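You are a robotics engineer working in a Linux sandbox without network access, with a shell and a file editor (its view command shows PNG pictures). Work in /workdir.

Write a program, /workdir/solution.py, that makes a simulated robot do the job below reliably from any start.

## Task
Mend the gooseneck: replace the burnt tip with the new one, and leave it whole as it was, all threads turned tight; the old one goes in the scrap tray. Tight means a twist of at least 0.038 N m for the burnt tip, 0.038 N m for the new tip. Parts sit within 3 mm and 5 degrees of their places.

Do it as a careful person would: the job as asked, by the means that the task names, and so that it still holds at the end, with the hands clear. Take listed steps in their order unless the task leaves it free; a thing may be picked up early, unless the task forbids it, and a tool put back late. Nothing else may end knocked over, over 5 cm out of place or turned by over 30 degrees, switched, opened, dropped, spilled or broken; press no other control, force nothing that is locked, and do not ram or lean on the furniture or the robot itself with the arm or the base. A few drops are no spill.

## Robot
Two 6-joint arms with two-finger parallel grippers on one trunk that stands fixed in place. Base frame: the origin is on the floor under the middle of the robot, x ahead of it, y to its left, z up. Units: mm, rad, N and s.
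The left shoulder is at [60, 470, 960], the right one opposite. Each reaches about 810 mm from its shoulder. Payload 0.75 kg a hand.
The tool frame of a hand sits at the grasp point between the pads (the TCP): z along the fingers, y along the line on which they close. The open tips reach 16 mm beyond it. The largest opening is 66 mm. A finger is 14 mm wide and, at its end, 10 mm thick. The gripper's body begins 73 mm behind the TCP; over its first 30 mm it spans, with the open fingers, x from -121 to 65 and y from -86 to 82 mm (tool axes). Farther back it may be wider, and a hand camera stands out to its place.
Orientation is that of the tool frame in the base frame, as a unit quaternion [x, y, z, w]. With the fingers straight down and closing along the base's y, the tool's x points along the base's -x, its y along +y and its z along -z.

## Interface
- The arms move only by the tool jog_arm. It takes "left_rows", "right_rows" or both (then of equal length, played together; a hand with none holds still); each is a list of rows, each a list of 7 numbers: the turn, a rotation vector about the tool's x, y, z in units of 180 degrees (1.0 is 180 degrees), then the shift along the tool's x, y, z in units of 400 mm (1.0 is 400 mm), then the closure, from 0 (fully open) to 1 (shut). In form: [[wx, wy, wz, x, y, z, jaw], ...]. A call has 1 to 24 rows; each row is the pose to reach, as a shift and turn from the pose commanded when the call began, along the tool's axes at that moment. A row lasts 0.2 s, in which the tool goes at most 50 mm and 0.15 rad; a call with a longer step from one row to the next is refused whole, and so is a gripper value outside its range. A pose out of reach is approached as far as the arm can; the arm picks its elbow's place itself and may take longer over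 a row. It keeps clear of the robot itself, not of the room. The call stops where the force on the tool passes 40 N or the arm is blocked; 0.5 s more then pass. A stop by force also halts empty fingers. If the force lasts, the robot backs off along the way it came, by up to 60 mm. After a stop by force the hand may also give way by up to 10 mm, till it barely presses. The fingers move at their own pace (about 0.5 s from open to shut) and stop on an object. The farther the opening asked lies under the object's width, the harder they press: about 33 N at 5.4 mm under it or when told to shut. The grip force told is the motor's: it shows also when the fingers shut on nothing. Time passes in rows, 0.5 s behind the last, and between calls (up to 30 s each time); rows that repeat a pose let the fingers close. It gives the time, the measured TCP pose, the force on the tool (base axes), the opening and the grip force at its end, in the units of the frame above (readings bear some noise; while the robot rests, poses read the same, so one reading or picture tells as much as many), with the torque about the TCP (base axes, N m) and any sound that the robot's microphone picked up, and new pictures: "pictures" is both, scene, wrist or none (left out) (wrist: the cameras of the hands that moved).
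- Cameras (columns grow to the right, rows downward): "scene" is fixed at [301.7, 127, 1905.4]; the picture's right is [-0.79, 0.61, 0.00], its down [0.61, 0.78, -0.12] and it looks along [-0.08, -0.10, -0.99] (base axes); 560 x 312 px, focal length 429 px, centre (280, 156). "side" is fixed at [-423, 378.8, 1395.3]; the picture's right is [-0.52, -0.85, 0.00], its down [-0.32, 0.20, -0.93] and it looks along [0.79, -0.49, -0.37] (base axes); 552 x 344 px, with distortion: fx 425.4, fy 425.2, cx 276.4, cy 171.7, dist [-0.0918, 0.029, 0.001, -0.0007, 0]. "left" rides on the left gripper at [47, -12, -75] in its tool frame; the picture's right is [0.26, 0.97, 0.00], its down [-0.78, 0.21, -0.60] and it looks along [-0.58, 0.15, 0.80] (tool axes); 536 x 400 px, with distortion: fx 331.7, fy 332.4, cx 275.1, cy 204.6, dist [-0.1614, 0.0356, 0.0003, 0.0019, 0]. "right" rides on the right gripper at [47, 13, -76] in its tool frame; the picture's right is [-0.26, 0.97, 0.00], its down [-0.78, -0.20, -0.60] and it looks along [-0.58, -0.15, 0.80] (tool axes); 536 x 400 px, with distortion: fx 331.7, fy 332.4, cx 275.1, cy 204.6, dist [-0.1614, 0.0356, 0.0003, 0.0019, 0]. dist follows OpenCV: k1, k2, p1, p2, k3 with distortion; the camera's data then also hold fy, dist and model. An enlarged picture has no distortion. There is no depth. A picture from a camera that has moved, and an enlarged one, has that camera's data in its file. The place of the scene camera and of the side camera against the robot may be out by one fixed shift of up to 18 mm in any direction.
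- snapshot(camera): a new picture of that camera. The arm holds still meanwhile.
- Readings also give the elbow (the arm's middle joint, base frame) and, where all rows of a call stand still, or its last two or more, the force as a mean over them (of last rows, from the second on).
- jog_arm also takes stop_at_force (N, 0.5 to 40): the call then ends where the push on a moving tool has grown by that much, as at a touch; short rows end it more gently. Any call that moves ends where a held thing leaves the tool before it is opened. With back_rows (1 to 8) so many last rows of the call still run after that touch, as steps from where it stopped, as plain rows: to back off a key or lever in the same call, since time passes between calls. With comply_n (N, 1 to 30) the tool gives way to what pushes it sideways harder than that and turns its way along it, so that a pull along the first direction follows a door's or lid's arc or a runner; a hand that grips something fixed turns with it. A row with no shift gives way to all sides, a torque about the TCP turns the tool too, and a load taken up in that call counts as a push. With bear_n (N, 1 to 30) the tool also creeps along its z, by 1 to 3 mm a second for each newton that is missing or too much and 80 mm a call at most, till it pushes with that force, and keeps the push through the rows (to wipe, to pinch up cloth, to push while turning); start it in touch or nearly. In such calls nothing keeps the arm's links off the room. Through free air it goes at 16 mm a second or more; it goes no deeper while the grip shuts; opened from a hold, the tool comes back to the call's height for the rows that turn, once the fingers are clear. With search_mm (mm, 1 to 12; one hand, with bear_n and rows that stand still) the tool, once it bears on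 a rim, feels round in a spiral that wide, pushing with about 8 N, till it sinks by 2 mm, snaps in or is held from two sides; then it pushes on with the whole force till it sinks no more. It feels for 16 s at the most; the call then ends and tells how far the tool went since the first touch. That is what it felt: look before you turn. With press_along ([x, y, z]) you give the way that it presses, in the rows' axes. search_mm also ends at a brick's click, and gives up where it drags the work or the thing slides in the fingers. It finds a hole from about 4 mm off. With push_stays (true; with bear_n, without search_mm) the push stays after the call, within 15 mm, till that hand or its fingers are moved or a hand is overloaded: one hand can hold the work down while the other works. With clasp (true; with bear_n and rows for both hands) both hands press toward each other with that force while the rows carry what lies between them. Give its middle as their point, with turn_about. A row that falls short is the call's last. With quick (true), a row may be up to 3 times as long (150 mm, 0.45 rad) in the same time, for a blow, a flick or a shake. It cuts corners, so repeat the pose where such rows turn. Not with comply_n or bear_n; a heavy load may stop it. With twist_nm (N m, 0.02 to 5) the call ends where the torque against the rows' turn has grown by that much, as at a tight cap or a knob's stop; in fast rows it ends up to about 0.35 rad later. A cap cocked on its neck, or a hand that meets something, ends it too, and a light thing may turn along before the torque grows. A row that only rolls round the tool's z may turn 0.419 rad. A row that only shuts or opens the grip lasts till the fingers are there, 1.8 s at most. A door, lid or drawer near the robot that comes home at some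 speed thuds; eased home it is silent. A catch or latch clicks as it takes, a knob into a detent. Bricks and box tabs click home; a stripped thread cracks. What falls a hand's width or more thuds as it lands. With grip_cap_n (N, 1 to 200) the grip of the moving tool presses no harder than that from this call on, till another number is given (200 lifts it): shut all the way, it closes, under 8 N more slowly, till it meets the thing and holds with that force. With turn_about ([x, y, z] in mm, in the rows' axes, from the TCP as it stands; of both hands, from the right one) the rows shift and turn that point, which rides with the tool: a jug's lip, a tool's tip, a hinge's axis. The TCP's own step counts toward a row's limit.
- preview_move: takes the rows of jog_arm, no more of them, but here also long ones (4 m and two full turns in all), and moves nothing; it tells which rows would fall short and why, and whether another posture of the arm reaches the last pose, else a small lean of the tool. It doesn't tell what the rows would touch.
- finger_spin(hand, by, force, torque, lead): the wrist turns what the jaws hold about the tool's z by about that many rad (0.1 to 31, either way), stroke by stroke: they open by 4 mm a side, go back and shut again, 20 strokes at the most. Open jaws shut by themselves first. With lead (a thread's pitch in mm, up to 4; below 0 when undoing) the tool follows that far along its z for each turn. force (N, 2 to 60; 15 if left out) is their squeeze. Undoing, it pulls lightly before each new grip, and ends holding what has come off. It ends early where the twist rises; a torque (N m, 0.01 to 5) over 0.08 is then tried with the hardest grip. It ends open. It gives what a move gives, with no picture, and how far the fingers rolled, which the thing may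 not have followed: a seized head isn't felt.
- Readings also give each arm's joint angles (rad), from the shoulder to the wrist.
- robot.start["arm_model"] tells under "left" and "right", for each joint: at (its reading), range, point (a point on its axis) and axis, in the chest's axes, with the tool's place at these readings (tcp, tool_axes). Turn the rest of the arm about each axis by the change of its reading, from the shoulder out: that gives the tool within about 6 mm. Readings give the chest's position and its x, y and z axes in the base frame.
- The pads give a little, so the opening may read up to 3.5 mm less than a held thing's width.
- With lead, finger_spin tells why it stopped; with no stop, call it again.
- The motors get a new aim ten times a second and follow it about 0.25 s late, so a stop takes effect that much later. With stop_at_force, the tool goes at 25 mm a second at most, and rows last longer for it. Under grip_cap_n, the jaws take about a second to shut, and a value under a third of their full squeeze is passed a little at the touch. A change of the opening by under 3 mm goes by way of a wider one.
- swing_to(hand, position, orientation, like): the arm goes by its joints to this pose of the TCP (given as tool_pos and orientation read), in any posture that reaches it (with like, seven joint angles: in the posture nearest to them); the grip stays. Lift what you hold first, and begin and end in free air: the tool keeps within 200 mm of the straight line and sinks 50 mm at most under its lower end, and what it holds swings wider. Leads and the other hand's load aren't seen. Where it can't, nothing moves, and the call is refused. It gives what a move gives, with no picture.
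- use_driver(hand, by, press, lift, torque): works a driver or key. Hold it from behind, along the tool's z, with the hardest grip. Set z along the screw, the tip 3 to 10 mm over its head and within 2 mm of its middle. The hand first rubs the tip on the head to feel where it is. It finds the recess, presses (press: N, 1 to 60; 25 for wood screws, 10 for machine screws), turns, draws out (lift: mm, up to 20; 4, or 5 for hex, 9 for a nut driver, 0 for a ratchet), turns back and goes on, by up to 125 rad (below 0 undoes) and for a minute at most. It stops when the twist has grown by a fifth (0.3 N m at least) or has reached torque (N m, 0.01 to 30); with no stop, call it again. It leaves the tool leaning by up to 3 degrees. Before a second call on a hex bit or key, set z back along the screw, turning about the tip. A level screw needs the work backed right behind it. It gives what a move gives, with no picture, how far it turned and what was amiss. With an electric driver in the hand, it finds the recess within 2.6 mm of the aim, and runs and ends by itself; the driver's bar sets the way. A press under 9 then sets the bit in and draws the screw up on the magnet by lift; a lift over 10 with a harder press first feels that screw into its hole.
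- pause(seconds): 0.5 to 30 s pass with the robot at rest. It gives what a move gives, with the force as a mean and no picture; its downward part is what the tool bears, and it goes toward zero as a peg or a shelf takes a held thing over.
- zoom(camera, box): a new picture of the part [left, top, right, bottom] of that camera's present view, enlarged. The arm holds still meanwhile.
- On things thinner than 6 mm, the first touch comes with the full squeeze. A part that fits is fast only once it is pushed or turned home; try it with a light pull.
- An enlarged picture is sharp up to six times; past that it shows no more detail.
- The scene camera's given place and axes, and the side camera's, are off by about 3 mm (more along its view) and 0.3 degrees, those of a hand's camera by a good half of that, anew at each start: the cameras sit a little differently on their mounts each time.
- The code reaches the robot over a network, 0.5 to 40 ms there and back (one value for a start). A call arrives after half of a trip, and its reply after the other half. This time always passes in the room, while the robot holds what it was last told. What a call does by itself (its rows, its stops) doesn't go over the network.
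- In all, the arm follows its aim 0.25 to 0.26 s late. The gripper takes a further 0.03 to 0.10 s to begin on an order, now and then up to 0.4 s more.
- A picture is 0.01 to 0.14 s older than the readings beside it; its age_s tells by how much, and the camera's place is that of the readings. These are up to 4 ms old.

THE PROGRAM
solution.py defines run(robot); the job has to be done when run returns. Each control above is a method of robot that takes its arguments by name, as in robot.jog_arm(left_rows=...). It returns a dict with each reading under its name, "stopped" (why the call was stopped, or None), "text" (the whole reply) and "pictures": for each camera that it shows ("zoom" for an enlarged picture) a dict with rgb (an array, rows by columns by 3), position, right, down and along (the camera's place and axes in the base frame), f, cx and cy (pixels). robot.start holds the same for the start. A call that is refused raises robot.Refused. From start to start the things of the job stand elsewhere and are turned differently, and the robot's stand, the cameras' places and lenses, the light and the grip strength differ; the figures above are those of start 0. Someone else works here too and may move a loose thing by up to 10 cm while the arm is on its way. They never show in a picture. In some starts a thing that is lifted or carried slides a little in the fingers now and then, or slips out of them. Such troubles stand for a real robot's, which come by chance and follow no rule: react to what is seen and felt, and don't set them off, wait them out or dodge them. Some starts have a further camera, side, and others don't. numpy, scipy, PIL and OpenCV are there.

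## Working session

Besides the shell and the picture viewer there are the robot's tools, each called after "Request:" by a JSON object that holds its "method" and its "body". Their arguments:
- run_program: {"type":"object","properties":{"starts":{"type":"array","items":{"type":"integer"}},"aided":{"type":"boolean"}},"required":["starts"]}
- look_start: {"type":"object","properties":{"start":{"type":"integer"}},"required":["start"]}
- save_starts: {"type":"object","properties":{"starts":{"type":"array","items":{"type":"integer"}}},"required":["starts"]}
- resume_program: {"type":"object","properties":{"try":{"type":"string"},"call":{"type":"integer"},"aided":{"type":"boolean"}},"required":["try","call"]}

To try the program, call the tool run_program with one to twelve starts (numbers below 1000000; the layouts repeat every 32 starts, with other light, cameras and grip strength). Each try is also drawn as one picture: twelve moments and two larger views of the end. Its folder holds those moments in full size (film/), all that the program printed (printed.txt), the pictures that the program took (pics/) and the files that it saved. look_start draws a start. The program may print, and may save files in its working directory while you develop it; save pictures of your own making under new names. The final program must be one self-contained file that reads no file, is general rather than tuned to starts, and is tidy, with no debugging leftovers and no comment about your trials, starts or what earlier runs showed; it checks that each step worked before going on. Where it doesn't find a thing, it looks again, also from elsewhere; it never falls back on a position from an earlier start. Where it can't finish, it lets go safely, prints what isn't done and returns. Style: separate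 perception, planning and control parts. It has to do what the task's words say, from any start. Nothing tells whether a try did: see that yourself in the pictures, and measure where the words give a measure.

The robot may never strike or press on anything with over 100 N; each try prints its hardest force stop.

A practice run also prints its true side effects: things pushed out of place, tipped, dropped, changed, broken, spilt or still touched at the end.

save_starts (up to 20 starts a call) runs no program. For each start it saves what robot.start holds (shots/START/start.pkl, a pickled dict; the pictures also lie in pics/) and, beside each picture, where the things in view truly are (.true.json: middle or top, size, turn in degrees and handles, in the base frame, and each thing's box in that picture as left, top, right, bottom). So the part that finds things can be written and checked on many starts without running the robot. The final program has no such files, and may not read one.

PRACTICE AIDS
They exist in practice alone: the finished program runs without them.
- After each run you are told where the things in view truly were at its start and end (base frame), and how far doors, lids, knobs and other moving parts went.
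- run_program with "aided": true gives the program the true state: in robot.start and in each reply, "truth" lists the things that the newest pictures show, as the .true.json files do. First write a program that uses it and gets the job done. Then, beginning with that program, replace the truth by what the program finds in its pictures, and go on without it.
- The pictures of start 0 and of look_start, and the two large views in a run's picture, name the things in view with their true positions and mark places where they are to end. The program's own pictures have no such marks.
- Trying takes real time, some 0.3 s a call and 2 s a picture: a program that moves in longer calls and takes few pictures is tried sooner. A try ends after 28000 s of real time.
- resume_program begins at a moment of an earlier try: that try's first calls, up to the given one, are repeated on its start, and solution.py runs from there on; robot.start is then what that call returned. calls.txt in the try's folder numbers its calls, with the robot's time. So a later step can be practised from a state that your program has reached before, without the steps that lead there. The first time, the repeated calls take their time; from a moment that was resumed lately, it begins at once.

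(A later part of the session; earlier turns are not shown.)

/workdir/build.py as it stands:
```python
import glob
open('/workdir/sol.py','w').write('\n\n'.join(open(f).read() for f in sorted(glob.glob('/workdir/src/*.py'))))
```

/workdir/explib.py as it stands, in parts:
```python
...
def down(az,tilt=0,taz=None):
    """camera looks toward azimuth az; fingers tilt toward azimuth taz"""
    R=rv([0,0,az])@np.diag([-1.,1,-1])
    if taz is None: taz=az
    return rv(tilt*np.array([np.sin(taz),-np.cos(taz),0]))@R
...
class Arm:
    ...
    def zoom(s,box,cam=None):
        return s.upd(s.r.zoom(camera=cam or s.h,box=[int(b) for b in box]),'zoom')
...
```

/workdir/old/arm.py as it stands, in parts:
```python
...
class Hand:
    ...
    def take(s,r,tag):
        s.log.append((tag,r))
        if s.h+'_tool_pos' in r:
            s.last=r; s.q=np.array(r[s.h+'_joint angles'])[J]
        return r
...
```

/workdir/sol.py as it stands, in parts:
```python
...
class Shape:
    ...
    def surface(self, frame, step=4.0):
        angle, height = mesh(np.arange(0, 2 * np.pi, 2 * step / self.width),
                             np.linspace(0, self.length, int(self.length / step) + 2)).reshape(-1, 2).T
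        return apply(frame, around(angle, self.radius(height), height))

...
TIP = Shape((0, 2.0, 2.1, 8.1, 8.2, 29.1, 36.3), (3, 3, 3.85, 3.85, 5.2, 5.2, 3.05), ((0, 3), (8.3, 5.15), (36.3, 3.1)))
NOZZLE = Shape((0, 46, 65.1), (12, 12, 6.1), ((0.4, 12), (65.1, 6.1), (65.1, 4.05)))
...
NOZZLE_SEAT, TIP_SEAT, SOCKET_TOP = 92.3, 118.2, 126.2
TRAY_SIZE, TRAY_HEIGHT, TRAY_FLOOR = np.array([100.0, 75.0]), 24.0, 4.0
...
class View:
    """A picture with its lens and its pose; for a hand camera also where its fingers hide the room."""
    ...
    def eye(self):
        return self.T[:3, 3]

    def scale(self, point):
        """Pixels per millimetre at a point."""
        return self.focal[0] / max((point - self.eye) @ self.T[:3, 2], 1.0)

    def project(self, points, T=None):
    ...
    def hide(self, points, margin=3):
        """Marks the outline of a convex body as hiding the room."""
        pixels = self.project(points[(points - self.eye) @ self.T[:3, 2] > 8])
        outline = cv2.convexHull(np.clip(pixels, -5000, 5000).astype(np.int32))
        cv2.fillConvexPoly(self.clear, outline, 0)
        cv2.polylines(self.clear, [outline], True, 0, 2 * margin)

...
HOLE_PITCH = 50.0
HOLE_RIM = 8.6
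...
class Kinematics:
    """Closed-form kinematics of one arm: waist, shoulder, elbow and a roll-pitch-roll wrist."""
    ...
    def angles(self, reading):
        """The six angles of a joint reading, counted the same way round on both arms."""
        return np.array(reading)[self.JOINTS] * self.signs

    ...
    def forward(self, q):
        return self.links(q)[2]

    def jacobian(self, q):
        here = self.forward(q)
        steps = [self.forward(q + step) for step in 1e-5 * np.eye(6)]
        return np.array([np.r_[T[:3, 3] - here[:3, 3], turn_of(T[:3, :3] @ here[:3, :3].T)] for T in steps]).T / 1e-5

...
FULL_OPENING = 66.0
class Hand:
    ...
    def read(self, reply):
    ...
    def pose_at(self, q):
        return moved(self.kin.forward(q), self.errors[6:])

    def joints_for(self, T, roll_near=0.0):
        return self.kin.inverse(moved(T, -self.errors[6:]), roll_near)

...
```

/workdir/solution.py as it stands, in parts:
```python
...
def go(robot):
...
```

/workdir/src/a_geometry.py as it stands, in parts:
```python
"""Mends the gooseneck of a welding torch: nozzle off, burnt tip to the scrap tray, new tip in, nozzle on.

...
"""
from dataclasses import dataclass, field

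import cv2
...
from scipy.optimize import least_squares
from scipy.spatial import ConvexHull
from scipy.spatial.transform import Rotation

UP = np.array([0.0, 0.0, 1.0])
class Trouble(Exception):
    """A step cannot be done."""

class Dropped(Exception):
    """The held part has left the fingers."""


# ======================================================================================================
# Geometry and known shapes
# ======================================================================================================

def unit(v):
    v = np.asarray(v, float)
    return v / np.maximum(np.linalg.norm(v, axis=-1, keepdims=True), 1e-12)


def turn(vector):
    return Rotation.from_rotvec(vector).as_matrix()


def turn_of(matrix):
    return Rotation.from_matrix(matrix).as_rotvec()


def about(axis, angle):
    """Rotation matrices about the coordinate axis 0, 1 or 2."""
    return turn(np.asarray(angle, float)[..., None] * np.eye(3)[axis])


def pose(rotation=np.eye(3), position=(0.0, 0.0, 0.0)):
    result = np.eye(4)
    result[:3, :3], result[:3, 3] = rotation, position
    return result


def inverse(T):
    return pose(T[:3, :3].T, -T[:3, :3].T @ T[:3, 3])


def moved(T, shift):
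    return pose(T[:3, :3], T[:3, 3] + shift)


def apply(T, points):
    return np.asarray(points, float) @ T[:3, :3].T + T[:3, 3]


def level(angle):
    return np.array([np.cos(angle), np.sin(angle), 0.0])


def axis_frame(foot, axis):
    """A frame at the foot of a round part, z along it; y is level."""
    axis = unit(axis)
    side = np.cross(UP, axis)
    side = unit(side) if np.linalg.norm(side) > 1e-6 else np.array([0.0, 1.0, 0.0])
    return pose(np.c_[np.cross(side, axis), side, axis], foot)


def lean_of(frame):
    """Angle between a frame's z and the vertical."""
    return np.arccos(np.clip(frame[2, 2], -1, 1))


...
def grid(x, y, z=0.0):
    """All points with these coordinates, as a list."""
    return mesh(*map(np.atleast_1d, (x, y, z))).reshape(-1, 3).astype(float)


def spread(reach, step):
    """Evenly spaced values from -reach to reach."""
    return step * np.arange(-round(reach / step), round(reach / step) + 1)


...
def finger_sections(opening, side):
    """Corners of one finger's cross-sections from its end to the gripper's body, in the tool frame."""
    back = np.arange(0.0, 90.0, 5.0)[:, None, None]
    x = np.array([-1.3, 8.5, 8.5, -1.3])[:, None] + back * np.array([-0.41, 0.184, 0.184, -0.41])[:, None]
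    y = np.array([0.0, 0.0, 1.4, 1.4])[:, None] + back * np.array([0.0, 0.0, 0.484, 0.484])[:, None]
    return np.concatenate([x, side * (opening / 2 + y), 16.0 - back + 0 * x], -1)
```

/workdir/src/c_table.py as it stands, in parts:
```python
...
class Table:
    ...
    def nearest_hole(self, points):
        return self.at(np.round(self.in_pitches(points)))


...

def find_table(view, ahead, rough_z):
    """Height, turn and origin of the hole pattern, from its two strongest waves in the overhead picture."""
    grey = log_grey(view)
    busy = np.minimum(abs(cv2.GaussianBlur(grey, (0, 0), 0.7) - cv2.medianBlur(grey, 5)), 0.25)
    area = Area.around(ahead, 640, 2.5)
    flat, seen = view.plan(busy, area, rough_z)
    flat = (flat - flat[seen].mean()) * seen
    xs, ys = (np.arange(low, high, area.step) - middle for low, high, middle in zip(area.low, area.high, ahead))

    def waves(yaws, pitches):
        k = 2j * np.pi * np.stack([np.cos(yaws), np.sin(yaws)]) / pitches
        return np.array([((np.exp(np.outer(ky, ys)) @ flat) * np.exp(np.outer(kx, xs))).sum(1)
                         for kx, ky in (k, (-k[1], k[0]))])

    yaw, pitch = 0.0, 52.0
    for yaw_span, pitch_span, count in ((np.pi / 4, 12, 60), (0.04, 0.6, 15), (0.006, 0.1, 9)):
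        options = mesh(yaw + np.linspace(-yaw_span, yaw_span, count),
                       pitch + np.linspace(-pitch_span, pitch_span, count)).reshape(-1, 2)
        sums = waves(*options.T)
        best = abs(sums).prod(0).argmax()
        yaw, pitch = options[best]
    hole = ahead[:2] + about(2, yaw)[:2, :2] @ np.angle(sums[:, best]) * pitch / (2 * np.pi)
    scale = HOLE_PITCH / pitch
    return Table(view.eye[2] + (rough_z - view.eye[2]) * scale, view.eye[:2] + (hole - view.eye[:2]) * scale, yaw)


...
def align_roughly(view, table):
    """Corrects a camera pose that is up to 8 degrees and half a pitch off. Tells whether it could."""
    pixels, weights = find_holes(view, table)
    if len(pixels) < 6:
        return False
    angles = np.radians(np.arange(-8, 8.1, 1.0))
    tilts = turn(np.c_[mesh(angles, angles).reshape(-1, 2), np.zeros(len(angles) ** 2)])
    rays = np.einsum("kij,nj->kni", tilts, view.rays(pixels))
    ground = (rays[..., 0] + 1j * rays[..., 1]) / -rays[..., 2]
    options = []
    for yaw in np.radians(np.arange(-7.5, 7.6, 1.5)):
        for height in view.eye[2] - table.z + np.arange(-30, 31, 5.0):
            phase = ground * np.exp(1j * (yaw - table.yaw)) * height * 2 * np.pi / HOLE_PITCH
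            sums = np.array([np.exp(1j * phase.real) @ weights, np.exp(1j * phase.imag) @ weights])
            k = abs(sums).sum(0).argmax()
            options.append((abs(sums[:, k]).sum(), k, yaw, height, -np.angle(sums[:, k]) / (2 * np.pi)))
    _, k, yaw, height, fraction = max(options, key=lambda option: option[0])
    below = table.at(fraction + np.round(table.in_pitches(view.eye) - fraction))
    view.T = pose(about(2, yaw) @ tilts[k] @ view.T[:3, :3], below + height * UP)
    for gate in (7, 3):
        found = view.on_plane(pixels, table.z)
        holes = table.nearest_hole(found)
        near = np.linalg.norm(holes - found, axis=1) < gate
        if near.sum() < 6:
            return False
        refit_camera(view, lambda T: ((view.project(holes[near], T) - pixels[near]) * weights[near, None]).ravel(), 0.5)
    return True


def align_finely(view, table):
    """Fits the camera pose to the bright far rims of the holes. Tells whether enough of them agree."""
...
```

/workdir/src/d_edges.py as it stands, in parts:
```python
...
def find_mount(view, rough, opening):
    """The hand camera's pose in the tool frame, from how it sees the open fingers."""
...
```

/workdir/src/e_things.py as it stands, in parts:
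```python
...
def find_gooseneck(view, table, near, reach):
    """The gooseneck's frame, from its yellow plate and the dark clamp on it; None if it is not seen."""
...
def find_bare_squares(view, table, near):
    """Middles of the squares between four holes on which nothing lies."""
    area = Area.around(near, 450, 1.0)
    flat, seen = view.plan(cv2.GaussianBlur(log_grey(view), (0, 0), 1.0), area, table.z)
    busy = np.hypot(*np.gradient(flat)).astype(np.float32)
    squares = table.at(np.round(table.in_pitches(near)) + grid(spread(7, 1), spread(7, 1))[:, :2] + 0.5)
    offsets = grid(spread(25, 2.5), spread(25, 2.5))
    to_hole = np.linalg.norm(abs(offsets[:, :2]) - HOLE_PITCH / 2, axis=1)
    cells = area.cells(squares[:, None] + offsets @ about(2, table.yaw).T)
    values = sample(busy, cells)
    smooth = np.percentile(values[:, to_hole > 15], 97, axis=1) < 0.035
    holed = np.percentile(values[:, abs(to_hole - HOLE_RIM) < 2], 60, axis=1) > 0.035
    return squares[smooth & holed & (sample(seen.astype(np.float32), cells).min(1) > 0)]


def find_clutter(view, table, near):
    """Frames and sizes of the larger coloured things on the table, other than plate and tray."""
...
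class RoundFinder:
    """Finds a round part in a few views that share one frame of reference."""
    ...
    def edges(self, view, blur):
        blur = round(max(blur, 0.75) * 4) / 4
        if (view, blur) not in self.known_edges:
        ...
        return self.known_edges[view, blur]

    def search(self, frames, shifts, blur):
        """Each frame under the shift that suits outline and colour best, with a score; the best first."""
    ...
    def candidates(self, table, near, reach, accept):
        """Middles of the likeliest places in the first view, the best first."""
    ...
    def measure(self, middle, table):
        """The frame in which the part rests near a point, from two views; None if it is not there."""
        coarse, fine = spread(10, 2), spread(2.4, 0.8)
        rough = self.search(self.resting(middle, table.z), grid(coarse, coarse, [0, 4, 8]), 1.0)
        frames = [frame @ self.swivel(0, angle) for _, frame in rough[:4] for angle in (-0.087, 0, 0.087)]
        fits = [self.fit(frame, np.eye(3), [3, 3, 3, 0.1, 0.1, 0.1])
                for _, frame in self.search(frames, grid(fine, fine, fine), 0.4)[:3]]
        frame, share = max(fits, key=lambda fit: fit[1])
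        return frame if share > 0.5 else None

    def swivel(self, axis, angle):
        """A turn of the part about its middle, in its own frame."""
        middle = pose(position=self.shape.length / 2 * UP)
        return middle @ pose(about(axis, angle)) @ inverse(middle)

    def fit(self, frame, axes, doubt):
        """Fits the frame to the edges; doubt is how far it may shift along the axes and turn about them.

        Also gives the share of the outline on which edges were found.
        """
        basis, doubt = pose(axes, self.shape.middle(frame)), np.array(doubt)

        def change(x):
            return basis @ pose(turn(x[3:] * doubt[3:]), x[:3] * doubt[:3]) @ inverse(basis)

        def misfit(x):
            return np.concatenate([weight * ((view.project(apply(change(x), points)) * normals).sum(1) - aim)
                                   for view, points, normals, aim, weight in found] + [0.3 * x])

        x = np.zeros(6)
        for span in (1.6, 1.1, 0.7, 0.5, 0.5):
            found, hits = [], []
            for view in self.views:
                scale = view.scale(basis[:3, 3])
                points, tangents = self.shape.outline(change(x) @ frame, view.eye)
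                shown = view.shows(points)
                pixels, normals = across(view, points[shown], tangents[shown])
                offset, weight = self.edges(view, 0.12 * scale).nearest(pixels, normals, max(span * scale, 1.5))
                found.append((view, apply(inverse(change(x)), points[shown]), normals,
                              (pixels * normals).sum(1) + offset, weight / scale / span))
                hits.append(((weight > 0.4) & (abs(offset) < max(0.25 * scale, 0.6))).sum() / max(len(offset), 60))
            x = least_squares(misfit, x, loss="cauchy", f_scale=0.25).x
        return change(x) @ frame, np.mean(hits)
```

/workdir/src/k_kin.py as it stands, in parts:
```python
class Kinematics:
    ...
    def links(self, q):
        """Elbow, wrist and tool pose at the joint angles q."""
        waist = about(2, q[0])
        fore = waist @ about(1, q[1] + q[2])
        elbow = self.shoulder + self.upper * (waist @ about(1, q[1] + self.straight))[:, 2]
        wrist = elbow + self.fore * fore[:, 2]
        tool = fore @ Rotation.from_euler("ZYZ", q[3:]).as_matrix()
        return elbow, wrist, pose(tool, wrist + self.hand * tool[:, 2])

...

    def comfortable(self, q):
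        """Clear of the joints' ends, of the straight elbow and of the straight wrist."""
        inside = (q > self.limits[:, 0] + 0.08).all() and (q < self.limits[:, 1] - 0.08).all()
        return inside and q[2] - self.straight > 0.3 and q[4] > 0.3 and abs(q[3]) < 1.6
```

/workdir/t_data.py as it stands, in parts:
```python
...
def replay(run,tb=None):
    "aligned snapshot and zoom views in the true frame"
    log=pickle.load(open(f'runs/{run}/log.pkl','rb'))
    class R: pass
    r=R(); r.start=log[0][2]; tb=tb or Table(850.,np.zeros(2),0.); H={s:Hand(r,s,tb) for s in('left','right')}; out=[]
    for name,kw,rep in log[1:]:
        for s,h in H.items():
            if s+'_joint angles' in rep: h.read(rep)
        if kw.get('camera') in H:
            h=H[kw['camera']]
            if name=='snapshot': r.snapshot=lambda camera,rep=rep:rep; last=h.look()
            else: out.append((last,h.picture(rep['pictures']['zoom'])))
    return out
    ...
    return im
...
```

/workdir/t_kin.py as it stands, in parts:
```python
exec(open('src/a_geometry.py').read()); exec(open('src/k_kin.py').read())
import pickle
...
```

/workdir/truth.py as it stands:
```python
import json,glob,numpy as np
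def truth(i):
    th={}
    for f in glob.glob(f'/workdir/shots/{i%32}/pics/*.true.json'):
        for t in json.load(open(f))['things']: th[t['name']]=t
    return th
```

View /workdir/v/a.png

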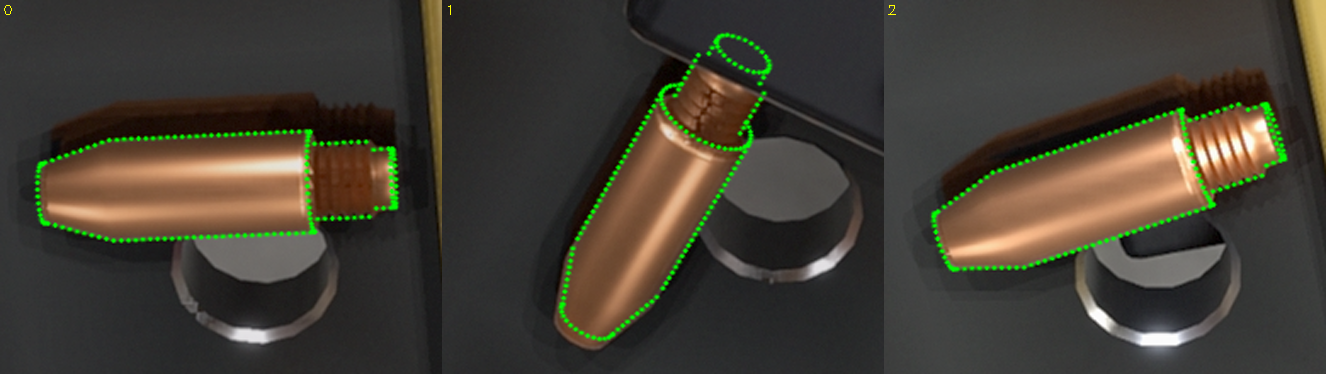

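```bash
cd /workdir; python3 - <<'E'
s=open('src/e_things.py').read()
s=s.replace('''    smooth = np.percentile(values[:, to_hole > 15], 97, axis=1) < 0.035
    holed = np.percentile(values[:, abs(to_hole - HOLE_RIM) < 2], 60, axis=1) > 0.035
''','''    smooth = np.percentile(values[:, to_hole > 18], 96, axis=1) < 0.05
    holed = np.percentile(values[:, to_hole < 12], 85, axis=1) > 0.08
''')
s=s.replace("self.edges(view, 0.12 * scale)","self.edges(view, 0.25 * span * scale)").replace("for span in (1.6, 1.1, 0.7, 0.5, 0.5):","for span in (2.0, 2.0, 1.2, 0.8, 0.5, 0.5):")
open('src/e_things.py','w').write(s)
E
python3 build.py; python3 t_fit.py | head -8 | sed 's/np.float64//g'
cat > src/j_room.py <<'E'
# ======================================================================================================
# Planning: what stands in the room
# ======================================================================================================

CLUTTER_HEIGHT = 45.0


@dataclass(eq=False)
class Part:
    """A loose or fitted round part, and the frame in which it was last known to be."""
    name: str
    shape: Shape
    colour: Callable
    grip_height: float
    frame: np.ndarray = None
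    resting: bool = False              # still in that frame: neither held nor lost

    @property
    def middle(self):
        return self.shape.middle(self.frame)


def solid(frame, low, high, rounding=0.0):
    """A box between two corners in a frame, grown by a radius."""
    low, high = np.array(low, float), np.array(high, float)
    return frame @ pose(position=(low + high) / 2), (high - low) / 2, rounding


def rod(frame, start, end, radius):
    length = np.linalg.norm(np.subtract(end, start))
    return solid(frame @ axis_frame(start, np.subtract(end, start)), (0, 0, 0), (0, 0, length), radius)


def gooseneck_solids(frame):
    plate, bolt, clamp = ((-72, -35, 0), (30, 119, 8)), ((-9, -9, 8), (9, 9, 17)), ((-23, 70, 8), (23, 114, 52))
    flange, holder = ((-31, -130, 0), (-1, -66, 3)), ((-31, -113, 0), (-1, -83, 15))
    neck, nut = ((0, 0, 78), (0, 58, 40), 9), ((0, 52, 42), (0, 68, 33), 20)
    collar, diffuser = ((0, 0, 80), (0, 0, 84), 11.5), ((0, 0, 92), (0, 0, 118), 8.3)
    return ([solid(frame, *box) for box in (plate, bolt, clamp, flange, holder)]
            + [rod(frame, *line) for line in (neck, nut, collar, diffuser)])


def tray_solids(frame):
    x, y = TRAY_SIZE / 2 - 2
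    walls = [((-x, -y), (x, -y)), ((-x, y), (x, y)), ((-x, -y), (-x, y)), ((x, -y), (x, y))]
    return ([solid(frame, (*low, 0), (*high, TRAY_HEIGHT - 2), 3.0) for low, high in walls]
            + [solid(frame, (-x, -y, 0), (x, y, TRAY_FLOOR))])


class Obstacles:
    """Distances to the table and to the solids on it."""

    def __init__(self, table, solids):
        self.table = table
        frames, self.halves, self.roundings = (np.array(column) for column in zip(*solids))
        self.axes = frames[:, :3, :3].transpose(1, 0, 2).reshape(3, -1)
        self.offsets = np.einsum("si,sij->sj", frames[:, :3, 3], frames[:, :3, :3])

    def to_solids(self, points):
        beyond = abs((points @ self.axes).reshape(len(points), len(self.halves), 3) - self.offsets) - self.halves
        outside = np.maximum(beyond, 0)
        return (np.sqrt(np.einsum("nsi,nsi->ns", outside, outside)) - self.roundings).min(1)

    def distance(self, points):
        return np.minimum(self.to_solids(points), points[:, 2] - self.table.z)

    def ground(self, point):
        """Height of what lies under a point."""
        line = point - np.arange(0, point[2] - self.table.z + 1, 0.25)[:, None] * UP
        return line[np.argmax(self.distance(line) <= 0), 2]

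    def blocks(self, eye, points):
        """The share of the points that are hidden from the eye."""
        sight = points[:, None] + unit(eye - points)[:, None] * np.arange(4.0, 200.0, 4.0)[:, None]
        return (self.to_solids(sight.reshape(-1, 3)).reshape(len(points), -1).min(1) < 1.5).mean()


@dataclass
class Room:
    table: Table
    gooseneck: np.ndarray
    bare_squares: np.ndarray
    clutter: list
    parts: list
    tray: np.ndarray = None

    def on_axis(self, height):
        """An upright frame on the axis of nozzle and tip."""
        return moved(self.gooseneck, height * UP)

    def on_neck(self, part):
        return np.linalg.norm((part.middle - self.gooseneck[:3, 3])[:2]) < 12 and part.middle[2] > self.table.z + 90

    def in_tray(self, part):
        x, y, z = apply(inverse(self.tray), part.middle)
        return abs(x) < TRAY_SIZE[0] / 2 - 5 and abs(y) < TRAY_SIZE[1] / 2 - 5 and z < TRAY_HEIGHT + 5

    def obstacles(self, *ignored):
        solids = gooseneck_solids(self.gooseneck) + ([] if self.tray is None else tray_solids(self.tray))
        solids += [solid(frame, (*-size / 2, 0), (*size / 2, CLUTTER_HEIGHT), 4.0) for frame, size in self.clutter]
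        for part in self.parts:
            if part.resting and part not in ignored:
                radius = part.shape.width / 2
                solids.append(rod(part.frame, (0, 0, radius / 2), (0, 0, part.shape.length - 0.8 * radius), radius))
        return Obstacles(self.table, solids)

    def free_spots(self, part):
        """Bare places on the table, with a cost that grows where they are cramped, lonely or far from the job."""
        spots = self.bare_squares
        room = self.obstacles(part).to_solids(spots + 3 * UP)
        neighbours = (np.linalg.norm(spots[:, None] - spots, axis=-1) < 1.5 * HOLE_PITCH).sum(1)
        way = np.linalg.norm(spots - self.gooseneck[:3, 3], axis=1)
        costs = np.maximum(55 - room, 0) / 40 + (9 - neighbours) * 0.04 + way / 400
        return [(costs[k], spots[k]) for k in np.argsort(costs) if room[k] > 28][:10]
E
cat > src/l_plan.py <<'E'
# ======================================================================================================
# Planning: views, grasps, places and routes
# ======================================================================================================

PAD = np.array([0.0, 0.0, 6.0])        # middle of the pads in the tool frame
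PLAY = 16.0                            # how much wider than a part the fingers open
ROLL = 2.85                            # the wrist's roll to either side


@lru_cache
def hand_points(opening):
    """Points on a hand's surface in the tool frame, and the gap that each must keep."""
    points = []
    for back in (0, 4, 9, 15, 22, 30, 39, 49, 61, 74, 88):
        x = np.linspace(min(-7.0, -1.3 - 0.41 * back), 7.5 + 0.2 * back, 3 + back // 25)
        y = opening / 2 + np.linspace(0, max(10.0, 1.4 + 0.484 * back), 2 + back // 25)
        points += [grid(x, side * y, 16.0 - back) for side in (-1, 1)]
    for low, high in (((-32, -86, -110), (32, 86, -73)), ((0, -35, -110), (65, 35, -73)),
                      ((-121, -28, -135), (0, 28, -85))):
        block = grid(*(np.linspace(a, b, int((b - a) / 13) + 2) for a, b in zip(low, high)))
        points.append(block[((block == low) | (block == high)).any(1)])
    points = np.concatenate(points)
    return points, np.interp(16.0 - points[:, 2], (0, 15, 60, 89), (0.3, 1.5, 4.0, 5.0))


@dataclass
class Stop:
    """A pose for the tool, and the pose above it from which it is reached."""
    cost: float
    tool: np.ndarray
    hover: np.ndarray
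    joints: np.ndarray                 # at the hover pose


def cheapest(options, build):
    """The cheapest Stop built from (least cost, ...) options, or None."""
    best = None
    for cost, *option in sorted(options, key=lambda option: option[0]):
        if best and cost >= best.cost:
            break
        stop = build(*option)
        if stop and (not best or cost + stop.cost < best.cost):
            best = replace(stop, cost=cost + stop.cost)
    return best


class Planner:
    """Plans for one hand among the present obstacles."""

    def __init__(self, hand, room, *ignored):
        self.hand, self.room, self.obstacles = hand, room, room.obstacles(*ignored)

    def clearance(self, q, opening, load=None):
        """The least gap to spare round arm and hand, and round the points of a load in the tool frame."""
        elbow, wrist, tool = self.hand.links(q)
        points, gaps = hand_points(round(opening))
        if load is not None:
            points, gaps = np.r_[points, load], np.r_[gaps, np.zeros(len(load))]
        arm = np.r_[np.linspace(elbow, wrist, 16), np.linspace(wrist, apply(tool, [0, 0, -125]), 5)]
        points, gaps = np.r_[apply(tool, points), arm], np.r_[gaps, np.full(len(arm), 46.0)]
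        low = points[:, 2] - gaps < self.room.table.z + 190
        return (self.obstacles.distance(points[low]) - gaps[low]).min(initial=30.0)

    def stop(self, tool, rise, opening):
        """A Stop if the tool can come straight down to this pose."""
        hand = self.hand
        joints = hand.joints_for(moved(tool, rise * UP))
        path = [hand.joints_for(tool, joints[5]), hand.joints_for(moved(tool, rise / 2 * UP), joints[5]), joints]
        if not all(map(hand.kin.comfortable, path)) or self.clearance(path[0], opening) < 0:
            return None
        gaps = [self.clearance(q, opening) for q in (hand.joints_for(moved(tool, 6 * UP), joints[5]), *path[1:])]
        if min(gaps) < 0:
            return None
        strain = max(0.7 - hand.kin.bend(joints), 0) + 0.03 * abs(joints[5]) + 0.1 * abs(joints[3])
        return Stop(strain + 0.12 * max(5 - min(gaps), 0), tool, moved(tool, rise * UP), joints)

    def place(self, part, hold, frames):
        """The best Stop that brings the held part to one of the (cost, frame) options, turned about its axis."""
        options = []
        for cost, frame in frames:
            tools = frame @ SPINS @ inverse(hold)
            lean = np.arccos(np.clip(-tools[:, 2, 2], -1, 1))
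            costs = cost + 0.5 * lean + (0.3 * abs(SPIN_ANGLES) if part.keeps_turn else 0)
            options += list(zip(costs[lean < 1.1], tools[lean < 1.1]))
        return cheapest(options, lambda tool: self.stop(tool, part.shape.length + 10, part.shape.width + PLAY))

    def grasp(self, part, use):
        """The best Stop for a grasp from which use(hold) finds a way on."""
        frame, options, useless = axis_frame(part.frame[:3, 3], part.frame[:3, 2]), [], set()
        ground, at = self.obstacles.ground(part.middle), apply(frame, part.grip_height * UP)
        ends = grid([-7, 7.5], (part.shape.width + PLAY) / 2 * np.array([-1, 1]), 16)
        for tilt in range(-140, 141, 5):
            for spin in SPINS[:, :3, :3]:
                R = frame[:3, :3] @ spin @ about(1, np.pi + np.radians(tilt))
                if R[2, 2] < -0.5 and abs(R[2, 1]) < 0.15:
                    lowest = apply(pose(R, at - R @ PAD), ends)[:, 2].min()
                    tool = pose(R, at - R @ PAD + max(ground + 0.6 - lowest, 0) * UP)
                    options.append((np.arccos(min(-R[2, 2], 1)), tilt, tool))

        def build(tilt, tool):
            stop = tilt not in useless and self.stop(tool, part.shape.length + 10, part.shape.width + PLAY)
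            if not stop:
                return None
            onward = use(inverse(tool) @ part.frame)
            if not onward:
                useless.add(tilt)
                return None
            hidden = self.obstacles.blocks((stop.hover @ self.hand.mount)[:3, 3], part.axis_points())
            return replace(stop, cost=stop.cost + onward.cost + hidden)

        return cheapest(options, build)

    def screwing(self, tool_height):
        """A Stop with the tool on the gooseneck's axis, leaning outward no more than the reach needs."""
        position = self.room.on_axis(tool_height)[:3, 3]
        outward = about(2, np.arctan2(*(position - self.hand.shoulder)[1::-1]))

        def upright(rise, leans):
            tools = [pose(outward @ about(1, np.pi - np.radians(lean)), position + rise * UP) for lean in leans]
            return next((T for T in tools if self.hand.kin.bend(self.hand.joints_for(T)) > 0.33), None)

        above, hover = upright(14, np.arange(0, 4.6, 0.5)), upright(45, range(15))
        if above is None or hover is None:
            return None
        return Stop(0.0, moved(above, -14 * UP), hover, self.hand.joints_for(hover))

    def view(self, points, others=()):
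        """Joint angles for a clear look at the points, from another side than the given eyes."""
        hand, target, options = self.hand, points.mean(0), []
        for azimuth, lean, distance in grid(np.radians(range(0, 360, 20)), [-0.15, 0.1, 0.35], [210, 270, 340, 420]):
            R = about(2, azimuth) @ about(1, np.pi - lean)
            along = R @ hand.mount[:3, 2]
            alike = max((along @ unit(target - eye) for eye in others), default=0.0)
            tool = pose(R, target - distance * along - R @ hand.mount[:3, 3])
            options.append((distance / 400 + abs(lean) * 0.3 + 4 * max(alike - 0.65, 0), tool))

        def build(tool):
            q = hand.joints_for(tool)
            if not hand.kin.comfortable(q) or self.clearance(q, FULL_OPENING) < 25:
                return None
            hidden = self.obstacles.blocks((tool @ hand.mount)[:3, 3], points)
            return Stop(3 * hidden + 0.1 * abs(q - hand.q).max(), tool, tool, q)

        best = cheapest(options, build)
        return best and best.joints

    def route(self, goal, load):
        """Joint angles along a way to the goal that lifts the hand as far as the obstacles ask."""
        hand = self.hand

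        def raised(q):
            ways = [q]
            for rise in (50, 110, 170):
                higher = hand.joints_for(moved(hand.pose_at(q), rise * UP), q[5])
                ways.append(higher if hand.kin.comfortable(higher) else ways[-1] - [0, 0.12, 0, 0, 0, 0])
            return ways

        opening = hand.opening
        wanted = min(15.0, self.clearance(hand.q, opening, load) - 2, self.clearance(goal, opening, load) - 2)
        outs, ins, tried = raised(hand.q), raised(goal), []
        for out, into in sorted(np.ndindex(4, 4), key=sum):
            corners = outs[:out + 1] + ins[into::-1]
            path = np.concatenate([np.linspace(a, b, int((abs(b - a) / STRIDE).max()) + 2)[1:]
                                   for a, b in zip(corners, corners[1:])])
            between = np.concatenate([np.linspace(a, b, 4)[1:] for a, b in zip([hand.q, *path], path)])
            tried.append((min(self.clearance(q, opening, load) for q in between), path))
            if tried[-1][0] >= wanted:
                break
        gap, path = max(tried, key=lambda option: option[0])
        if gap < min(wanted, 0):
            raise Trouble("there is no clear way for the arm")
        return list(path)


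STRIDE = np.array([0.065, 0.065, 0.08, 0.1, 0.1, 0.12])
SPIN_ANGLES = np.radians(np.arange(-180, 180, 15))
SPINS = np.array([pose(R) for R in about(2, SPIN_ANGLES)])
E
python3 - <<'E'
s=open('src/j_room.py').read()
s=s.replace('''    grip_height: float
''','''    grip_height: float
    keeps_turn: bool = False           # to be put back turned as it was
''').replace('''        return self.shape.middle(self.frame)
''','''        return self.shape.middle(self.frame)

    def axis_points(self):
        return apply(self.frame, grid(0, 0, np.linspace(0.1, 1, 6) * self.shape.length))
''')
open('src/j_room.py','w').write(s)
s=open('src/a_geometry.py').read()
s=s.replace("from dataclasses import dataclass, field\n","from dataclasses import dataclass, replace\nfrom functools import lru_cache\nfrom typing import Callable\n").replace("from scipy.spatial import ConvexHull\n","")
s=s.replace('''class Dropped(Exception):
    """The held part has left the fingers."""''','''class Mishap(Exception):
    """A step went wrong and may be tried again."""''')
s=s.replace('''def about(axis, angle):
    """Rotation matrices about the coordinate axis 0, 1 or 2."""
    return turn(np.asarray(angle, float)[..., None] * np.eye(3)[axis])
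''','''def about(axis, angle):
    """Rotation matrices about the coordinate axis 0, 1 or 2."""
    i, j = (axis + 1) % 3, (axis + 2) % 3
    R = np.zeros(np.shape(angle) + (3, 3))
    R[..., axis, axis] = 1
    R[..., i, i] = R[..., j, j] = np.cos(angle)
    R[..., j, i], R[..., i, j] = np.sin(angle), -np.sin(angle)
    return R
''')
open('src/a_geometry.py','w').write(s)
s=open('src/k_kin.py').read()
s='''# ======================================================================================================
# Planning: the arms' kinematics
# ======================================================================================================

'''+s
s=s.replace('Rotation.from_euler("ZYZ", q[3:]).as_matrix()','about(2, q[3]) @ about(1, q[4]) @ about(2, q[5])')
s=s.replace('''    def comfortable(self, q):''','''    def bend(self, q):
        return q[2] - self.straight

    def comfortable(self, q):''').replace("q[2] - self.straight > 0.3 and","self.bend(q) > 0.3 and")
open('src/k_kin.py','w').write(s)
E
```

```text
33 [ 0.03 -0.13  0.2 ] [-0.   -0.01  1.  ] foot z 850.05 q 0.85 t 1.55 wrong place: [(0.16), (0.1), (0.11)]
36 [-0.12  0.01  0.08] [-0.01 -0.01  1.  ] foot z 849.93 q 0.89 t 1.42 wrong place: [(0.13), (0.13), (0.15)]
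39 [ 0.08 -0.06 -0.36] [0. 0. 1.] foot z 849.49 q 0.82 t 1.39 wrong place: [(0.12), (0.37), (0.24)]
41 [ 0.69 -0.28 -0.12] [-0.  0.  1.] foot z 849.73 q 0.83 t 1.33 wrong place: [(0.1), (0.05), (0.2)]
42 [ 0.21 -0.1  -0.46] [-0.03  0.02  1.  ] foot z 857.40 q 0.79 t 1.31 wrong place: [(0.21), (0.22), (0.23)]
43 [ 0.62  0.02 -0.83] [ 1.   -0.01 -0.03] foot z 854.80 q 0.60 t 1.43 wrong place: [(0.16), (0.15), (0.28)]
54 none
57 [-0.13 -0.07  0.06] [ 0. -0.  1.] foot z 849.91 q 0.83 t 1.39 wrong place: [(0.16), (0.18), (0.22)]
```

```bash
cd /workdir; cat > src/m_hand.py <<'E'
# ======================================================================================================
# Control: one arm with its gripper and camera
# ======================================================================================================

FULL_OPENING = 66.0
PARKED = np.array([0.0, -0.33, 1.59, 0.0, 1.9, 0.0])
SAG = np.array([0.0, 0.017, 0.008, 0.0, 0.001, 0.0])               # how far a joint hangs beyond its aim
SLACK = np.array([0.0022, 0.014, 0.007, 0.002, 0.0015, 0.0035])    # how far friction lets it trail its aim


class Hand:
    """Moves one arm through its joint friction and keeps track of where its tool truly is."""

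    def __init__(self, robot, side, table):
        self.robot, self.side, self.table = robot, side, table
        self.kin = Kinematics(robot.start, side)
        self.errors = np.zeros(9)      # true minus read: six joint angles, then the base's place
        self.doubt = np.diag(np.array([0.02, 0.02, 0.025, 0.015, 0.045, 0.015, 12, 12, 12]) ** 2)
        self.located = False           # the errors have been measured
        self.adrift = True             # the pose that the robot is commanded to is not known exactly
        self.closure = 0.0
        self.held = self.hold = None   # the part in the fingers and its frame in the tool frame
        self.sounds = ""
        self.read(robot.start)
        self.looked_at, self.aim = self.reading, self.reading - SAG
        view = View(robot.start["pictures"][side])
        self.mount = find_mount(view, inverse(self.kin.forward(self.reading)) @ view.T, self.opening)

    def read(self, reply):
        self.reading = self.kin.angles(reply[self.side + "_joint angles"])
        self.opening = reply[self.side + "_gripper_width"]
        self.force = np.array(reply[self.side + "_wrist_force"])
        self.torque = np.array(reply[self.side + "_wrist_torque"])
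        self.sounds += str(reply.get("heard") or "")
        return reply

    @property
    def q(self):
        return self.reading + self.errors[:6]

    @property
    def tool(self):
        return self.pose_at(self.q)

    @property
    def shoulder(self):
        return self.kin.shoulder + self.errors[6:]

    def links(self, q):
        elbow, wrist, tool = self.kin.links(q)
        return elbow + self.errors[6:], wrist + self.errors[6:], moved(tool, self.errors[6:])

    def pose_at(self, q):
        return self.links(q)[2]

    def joints_for(self, T, roll_near=0.0):
        return self.kin.inverse(moved(T, -self.errors[6:]), roll_near)

    # ---- seeing

    def picture(self, picture, sides=(-1, 1)):
        view = View(picture, self.tool @ self.mount)
        for side in sides:
            view.hide(apply(self.tool, finger_sections(self.opening, side).reshape(-1, 3)))
        return view

    def look(self):
        """Takes a picture and, where it shows enough of the table, corrects the tool's pose by it."""
        view = self.picture(self.robot.snapshot(camera=self.side)["pictures"][self.side])
        if self.held:
            view.hide(self.held.shape.surface(self.tool @ self.hold), margin=8)
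        expected = view.T
        view.aligned = self.located and align_finely(view, self.table)
        if not view.aligned:
            view.T = expected
            view.aligned = align_roughly(view, self.table) and align_finely(view, self.table)
            if self.located and np.linalg.norm(view.eye - expected[:3, 3]) > 0.4 * HOLE_PITCH:
                view.aligned = False
        if view.aligned:
            self.learn(view.T @ inverse(self.mount))
        view.T = self.tool @ self.mount
        self.last_view = view
        return view

    def enlarge(self, point, radius, sides=(-1, 1)):
        """An enlarged picture round a point, taken from the pose of the last look."""
        view = self.last_view
        half = view.size / view.size[1] * np.clip(radius * view.scale(point), view.size[1] / 12, view.size[1] / 2)
        middle = np.clip(view.project(point), half, view.size - half)
        box = [int(value) for value in np.rint(np.r_[middle - half, middle + half])]
        return self.picture(self.robot.zoom(camera=self.side, box=box)["pictures"]["zoom"], sides)

    def learn(self, seen):
        """Kalman update of the reading errors by a measured tool pose."""
        way = self.reading - self.looked_at
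        travel = np.linalg.norm(way[:3]) + 0.3 * np.linalg.norm(way[3:5])
        self.doubt += np.diag(np.r_[np.full(6, 0.002 + 0.006 * travel), np.full(3, 0.2 + travel)] ** 2)
        prior = self.errors
        for _ in range(3):
            H = np.c_[self.kin.jacobian(self.q), np.eye(6, 3)]
            miss = np.r_[seen[:3, 3] - self.tool[:3, 3], turn_of(seen[:3, :3] @ self.tool[:3, :3].T)]
            gain = self.doubt @ H.T @ np.linalg.inv(H @ self.doubt @ H.T + np.diag([0.02] * 3 + [1e-4] * 3) ** 2)
            self.errors = prior + gain @ (miss + H @ (self.errors - prior))
        self.doubt = (np.eye(9) - gain @ H) @ self.doubt
        self.looked_at, self.located = self.reading, True

    # ---- moving

    def swing(self, aim):
        """Goes to motor aims by an absolute command, after which the commanded pose is known again."""
        T, like = self.kin.forward(aim), np.zeros(7)
        like[self.kin.JOINTS] = aim * self.kin.signs
        self.read(self.robot.swing_to(hand=self.side, position=T[:3, 3].tolist(), like=like.tolist(),
                                      orientation=Rotation.from_matrix(T[:3, :3]).as_quat().tolist()))
        self.aim, self.adrift = aim, False

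    def send(self, aims):
        """Plays motor aims as rows; steps too long for a row are split."""
        steps, last = [], self.aim
        for aim in aims:
            step = inverse(self.kin.forward(last)) @ self.kin.forward(aim)
            limit = 0.14 if (aim - last)[:5].any() else 0.4
            count = int(max(np.linalg.norm(step[:3, 3]) / 44, np.linalg.norm(turn_of(step[:3, :3])) / limit,
                            abs(aim - last).max() / 0.4)) + 1
            steps += list(np.linspace(last, aim, count + 1)[1:])
            last = aim
        for batch in np.array_split(steps, -(-len(steps) // 24)):
            start = inverse(self.kin.forward(self.aim))
            rows = [[*(turn_of(T[:3, :3]) / np.pi).tolist(), *(T[:3, 3] / 400).tolist(), self.closure]
                    for T in (start @ self.kin.forward(aim) for aim in batch)]
            stopped = self.read(self.robot.jog_arm(**{self.side + "_rows": rows})).get("stopped")
            self.aim = batch[-1]
            if stopped or abs(self.reading - self.aim).max() > 0.2:
                self.aim, self.adrift = self.reading - SAG, True
                raise Mishap(f"the {self.side} arm was stopped: {stopped or 'it fell short'}")
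            if self.held and self.opening < self.held.shape.width / 2:
                raise Mishap(f"the {self.held.name} slipped out of the fingers")

    def follow(self, path, rest=True, extra=np.zeros((2, 6))):
        """Leads the joints along a path, aiming ahead of each by its friction and an extra for either way.

        With rest, the aims then go back to where they no longer push.
        """
        anchor, heading, aims = self.q, np.zeros(6), []
        for q in path:
            moving = abs(q - anchor) > 0.0008
            heading, anchor = np.where(moving, np.sign(q - anchor), heading), np.where(moving, q, anchor)
            lead = heading * SLACK + (heading > 0) * extra[0] + (heading < 0) * extra[1]
            aims.append(q - self.errors[:6] - SAG + lead)
        self.send(aims + ([aims[-1], aims[-1], aims[-1] - lead] if rest else []))
        return heading

    def slide(self, goal, pace=20.0, **options):
        """Moves the tool in a straight line, pace mm a row."""
        start, q, path = self.tool, self.q, []
        spin, shift = turn_of(goal[:3, :3] @ start[:3, :3].T), goal[:3, 3] - start[:3, 3]
        count = int(max(np.linalg.norm(shift) / pace, np.linalg.norm(spin) / 0.1)) + 1
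        for share in np.linspace(0, 1, count + 1)[1:]:
            q = self.joints_for(pose(turn(spin * share) @ start[:3, :3], start[:3, 3] + shift * share), q[5])
            path.append(q)
        return self.follow(path, **options)

    def settle(self, goal, sideways=0.6, height=1.0, tries=6):
        """Corrects the tool's place until it is within the tolerances; gives what is left."""
        extra = np.zeros((2, 6))
        for _ in range(tries):
            miss = self.tool[:3, 3] - goal[:3, 3]
            if np.hypot(*miss[:2]) < sideways and abs(miss[2]) < height:
                break
            heading = self.slide(goal, pace=6.0, extra=extra)
            behind = np.clip(self.joints_for(goal, self.q[5]) - self.q, -0.008, 0.008)
            extra += 0.7 * behind * np.array([heading > 0, heading < 0])
        return self.tool[:3, 3] - goal[:3, 3]

    def roll(self, angle):
        """Turns only the last joint, and gives how far it stays behind."""
        self.send([np.r_[self.aim[:5], angle]])
        return angle - self.reading[5]

    def grip(self, opening):
        self.closure = float(np.clip(1 - opening / FULL_OPENING, 0, 1))
        self.send([self.aim])

    def release(self, opening):
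        """Opens the fingers; the held part rests where it was held."""
        part, self.held = self.held, None
        if part:
            part.frame, part.resting = self.tool @ self.hold, True
        self.grip(opening)

    def wait(self, seconds):
        self.read(self.robot.pause(seconds=seconds))
E
cat > src/n_scout.py <<'E'
# ======================================================================================================
# Control: going to look
# ======================================================================================================

AHEAD = np.array([500.0, 0.0, 860.0])      # roughly the middle of the work top


class Scout:
    """Moves the cameras about and keeps the model of the room up to date."""

    def __init__(self, robot):
        self.robot = robot
        self.scene = View(robot.start["pictures"]["scene"])
        self.table = find_table(self.scene, AHEAD)
        self.hands = [Hand(robot, side, self.table) for side in ("left", "right")]
        self.scene_shift = np.zeros(3)
        self.room = None

    def travel(self, hand, joints):
        load = hand.held and hand.held.shape.surface(hand.hold, step=8.0)
        hand.follow(Planner(hand, self.room).route(joints, load) if self.room else [joints])

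    def park(self):
        for hand in self.hands:
            if hand.located and abs(hand.reading - PARKED).max() > 0.1:
                self.travel(hand, PARKED + hand.errors[:6])
            if hand.adrift or abs(hand.reading - PARKED).max() > 0.1:
                hand.swing(PARKED - SAG)

    def overview(self):
        """The scene camera's picture at twice its size, with the arms out of the way."""
        self.park()
        width, height = (int(size) // 2 for size in self.scene.size)
        tiles = [[self.robot.zoom(camera="scene", box=[x, y, x + width, y + height])["pictures"]["zoom"]
                  for x in (0, width)] for y in (0, height)]
        view = View({**tiles[0][0], "rgb": np.vstack([np.hstack([tile["rgb"] for tile in row]) for row in tiles])})
        view.T = moved(view.T, self.scene_shift)
        return view

    def sweep(self, hand, target):
        """Views from a safe height toward a target and to both sides of it."""
        heading = np.arctan2(*(target - hand.shoulder)[1::-1])
        for turned, out in ((0, 330), (-0.45, 330), (0.45, 330), (-0.2, 430), (0.25, 430)):
            place = np.r_[(hand.shoulder + out * level(heading + turned))[:2], self.table.z + 260]
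            self.travel(hand, hand.joints_for(pose(about(2, heading + turned) @ about(1, np.pi), place)))
            view = hand.look()
            if view.aligned:
                yield view

    def take_over(self, hand):
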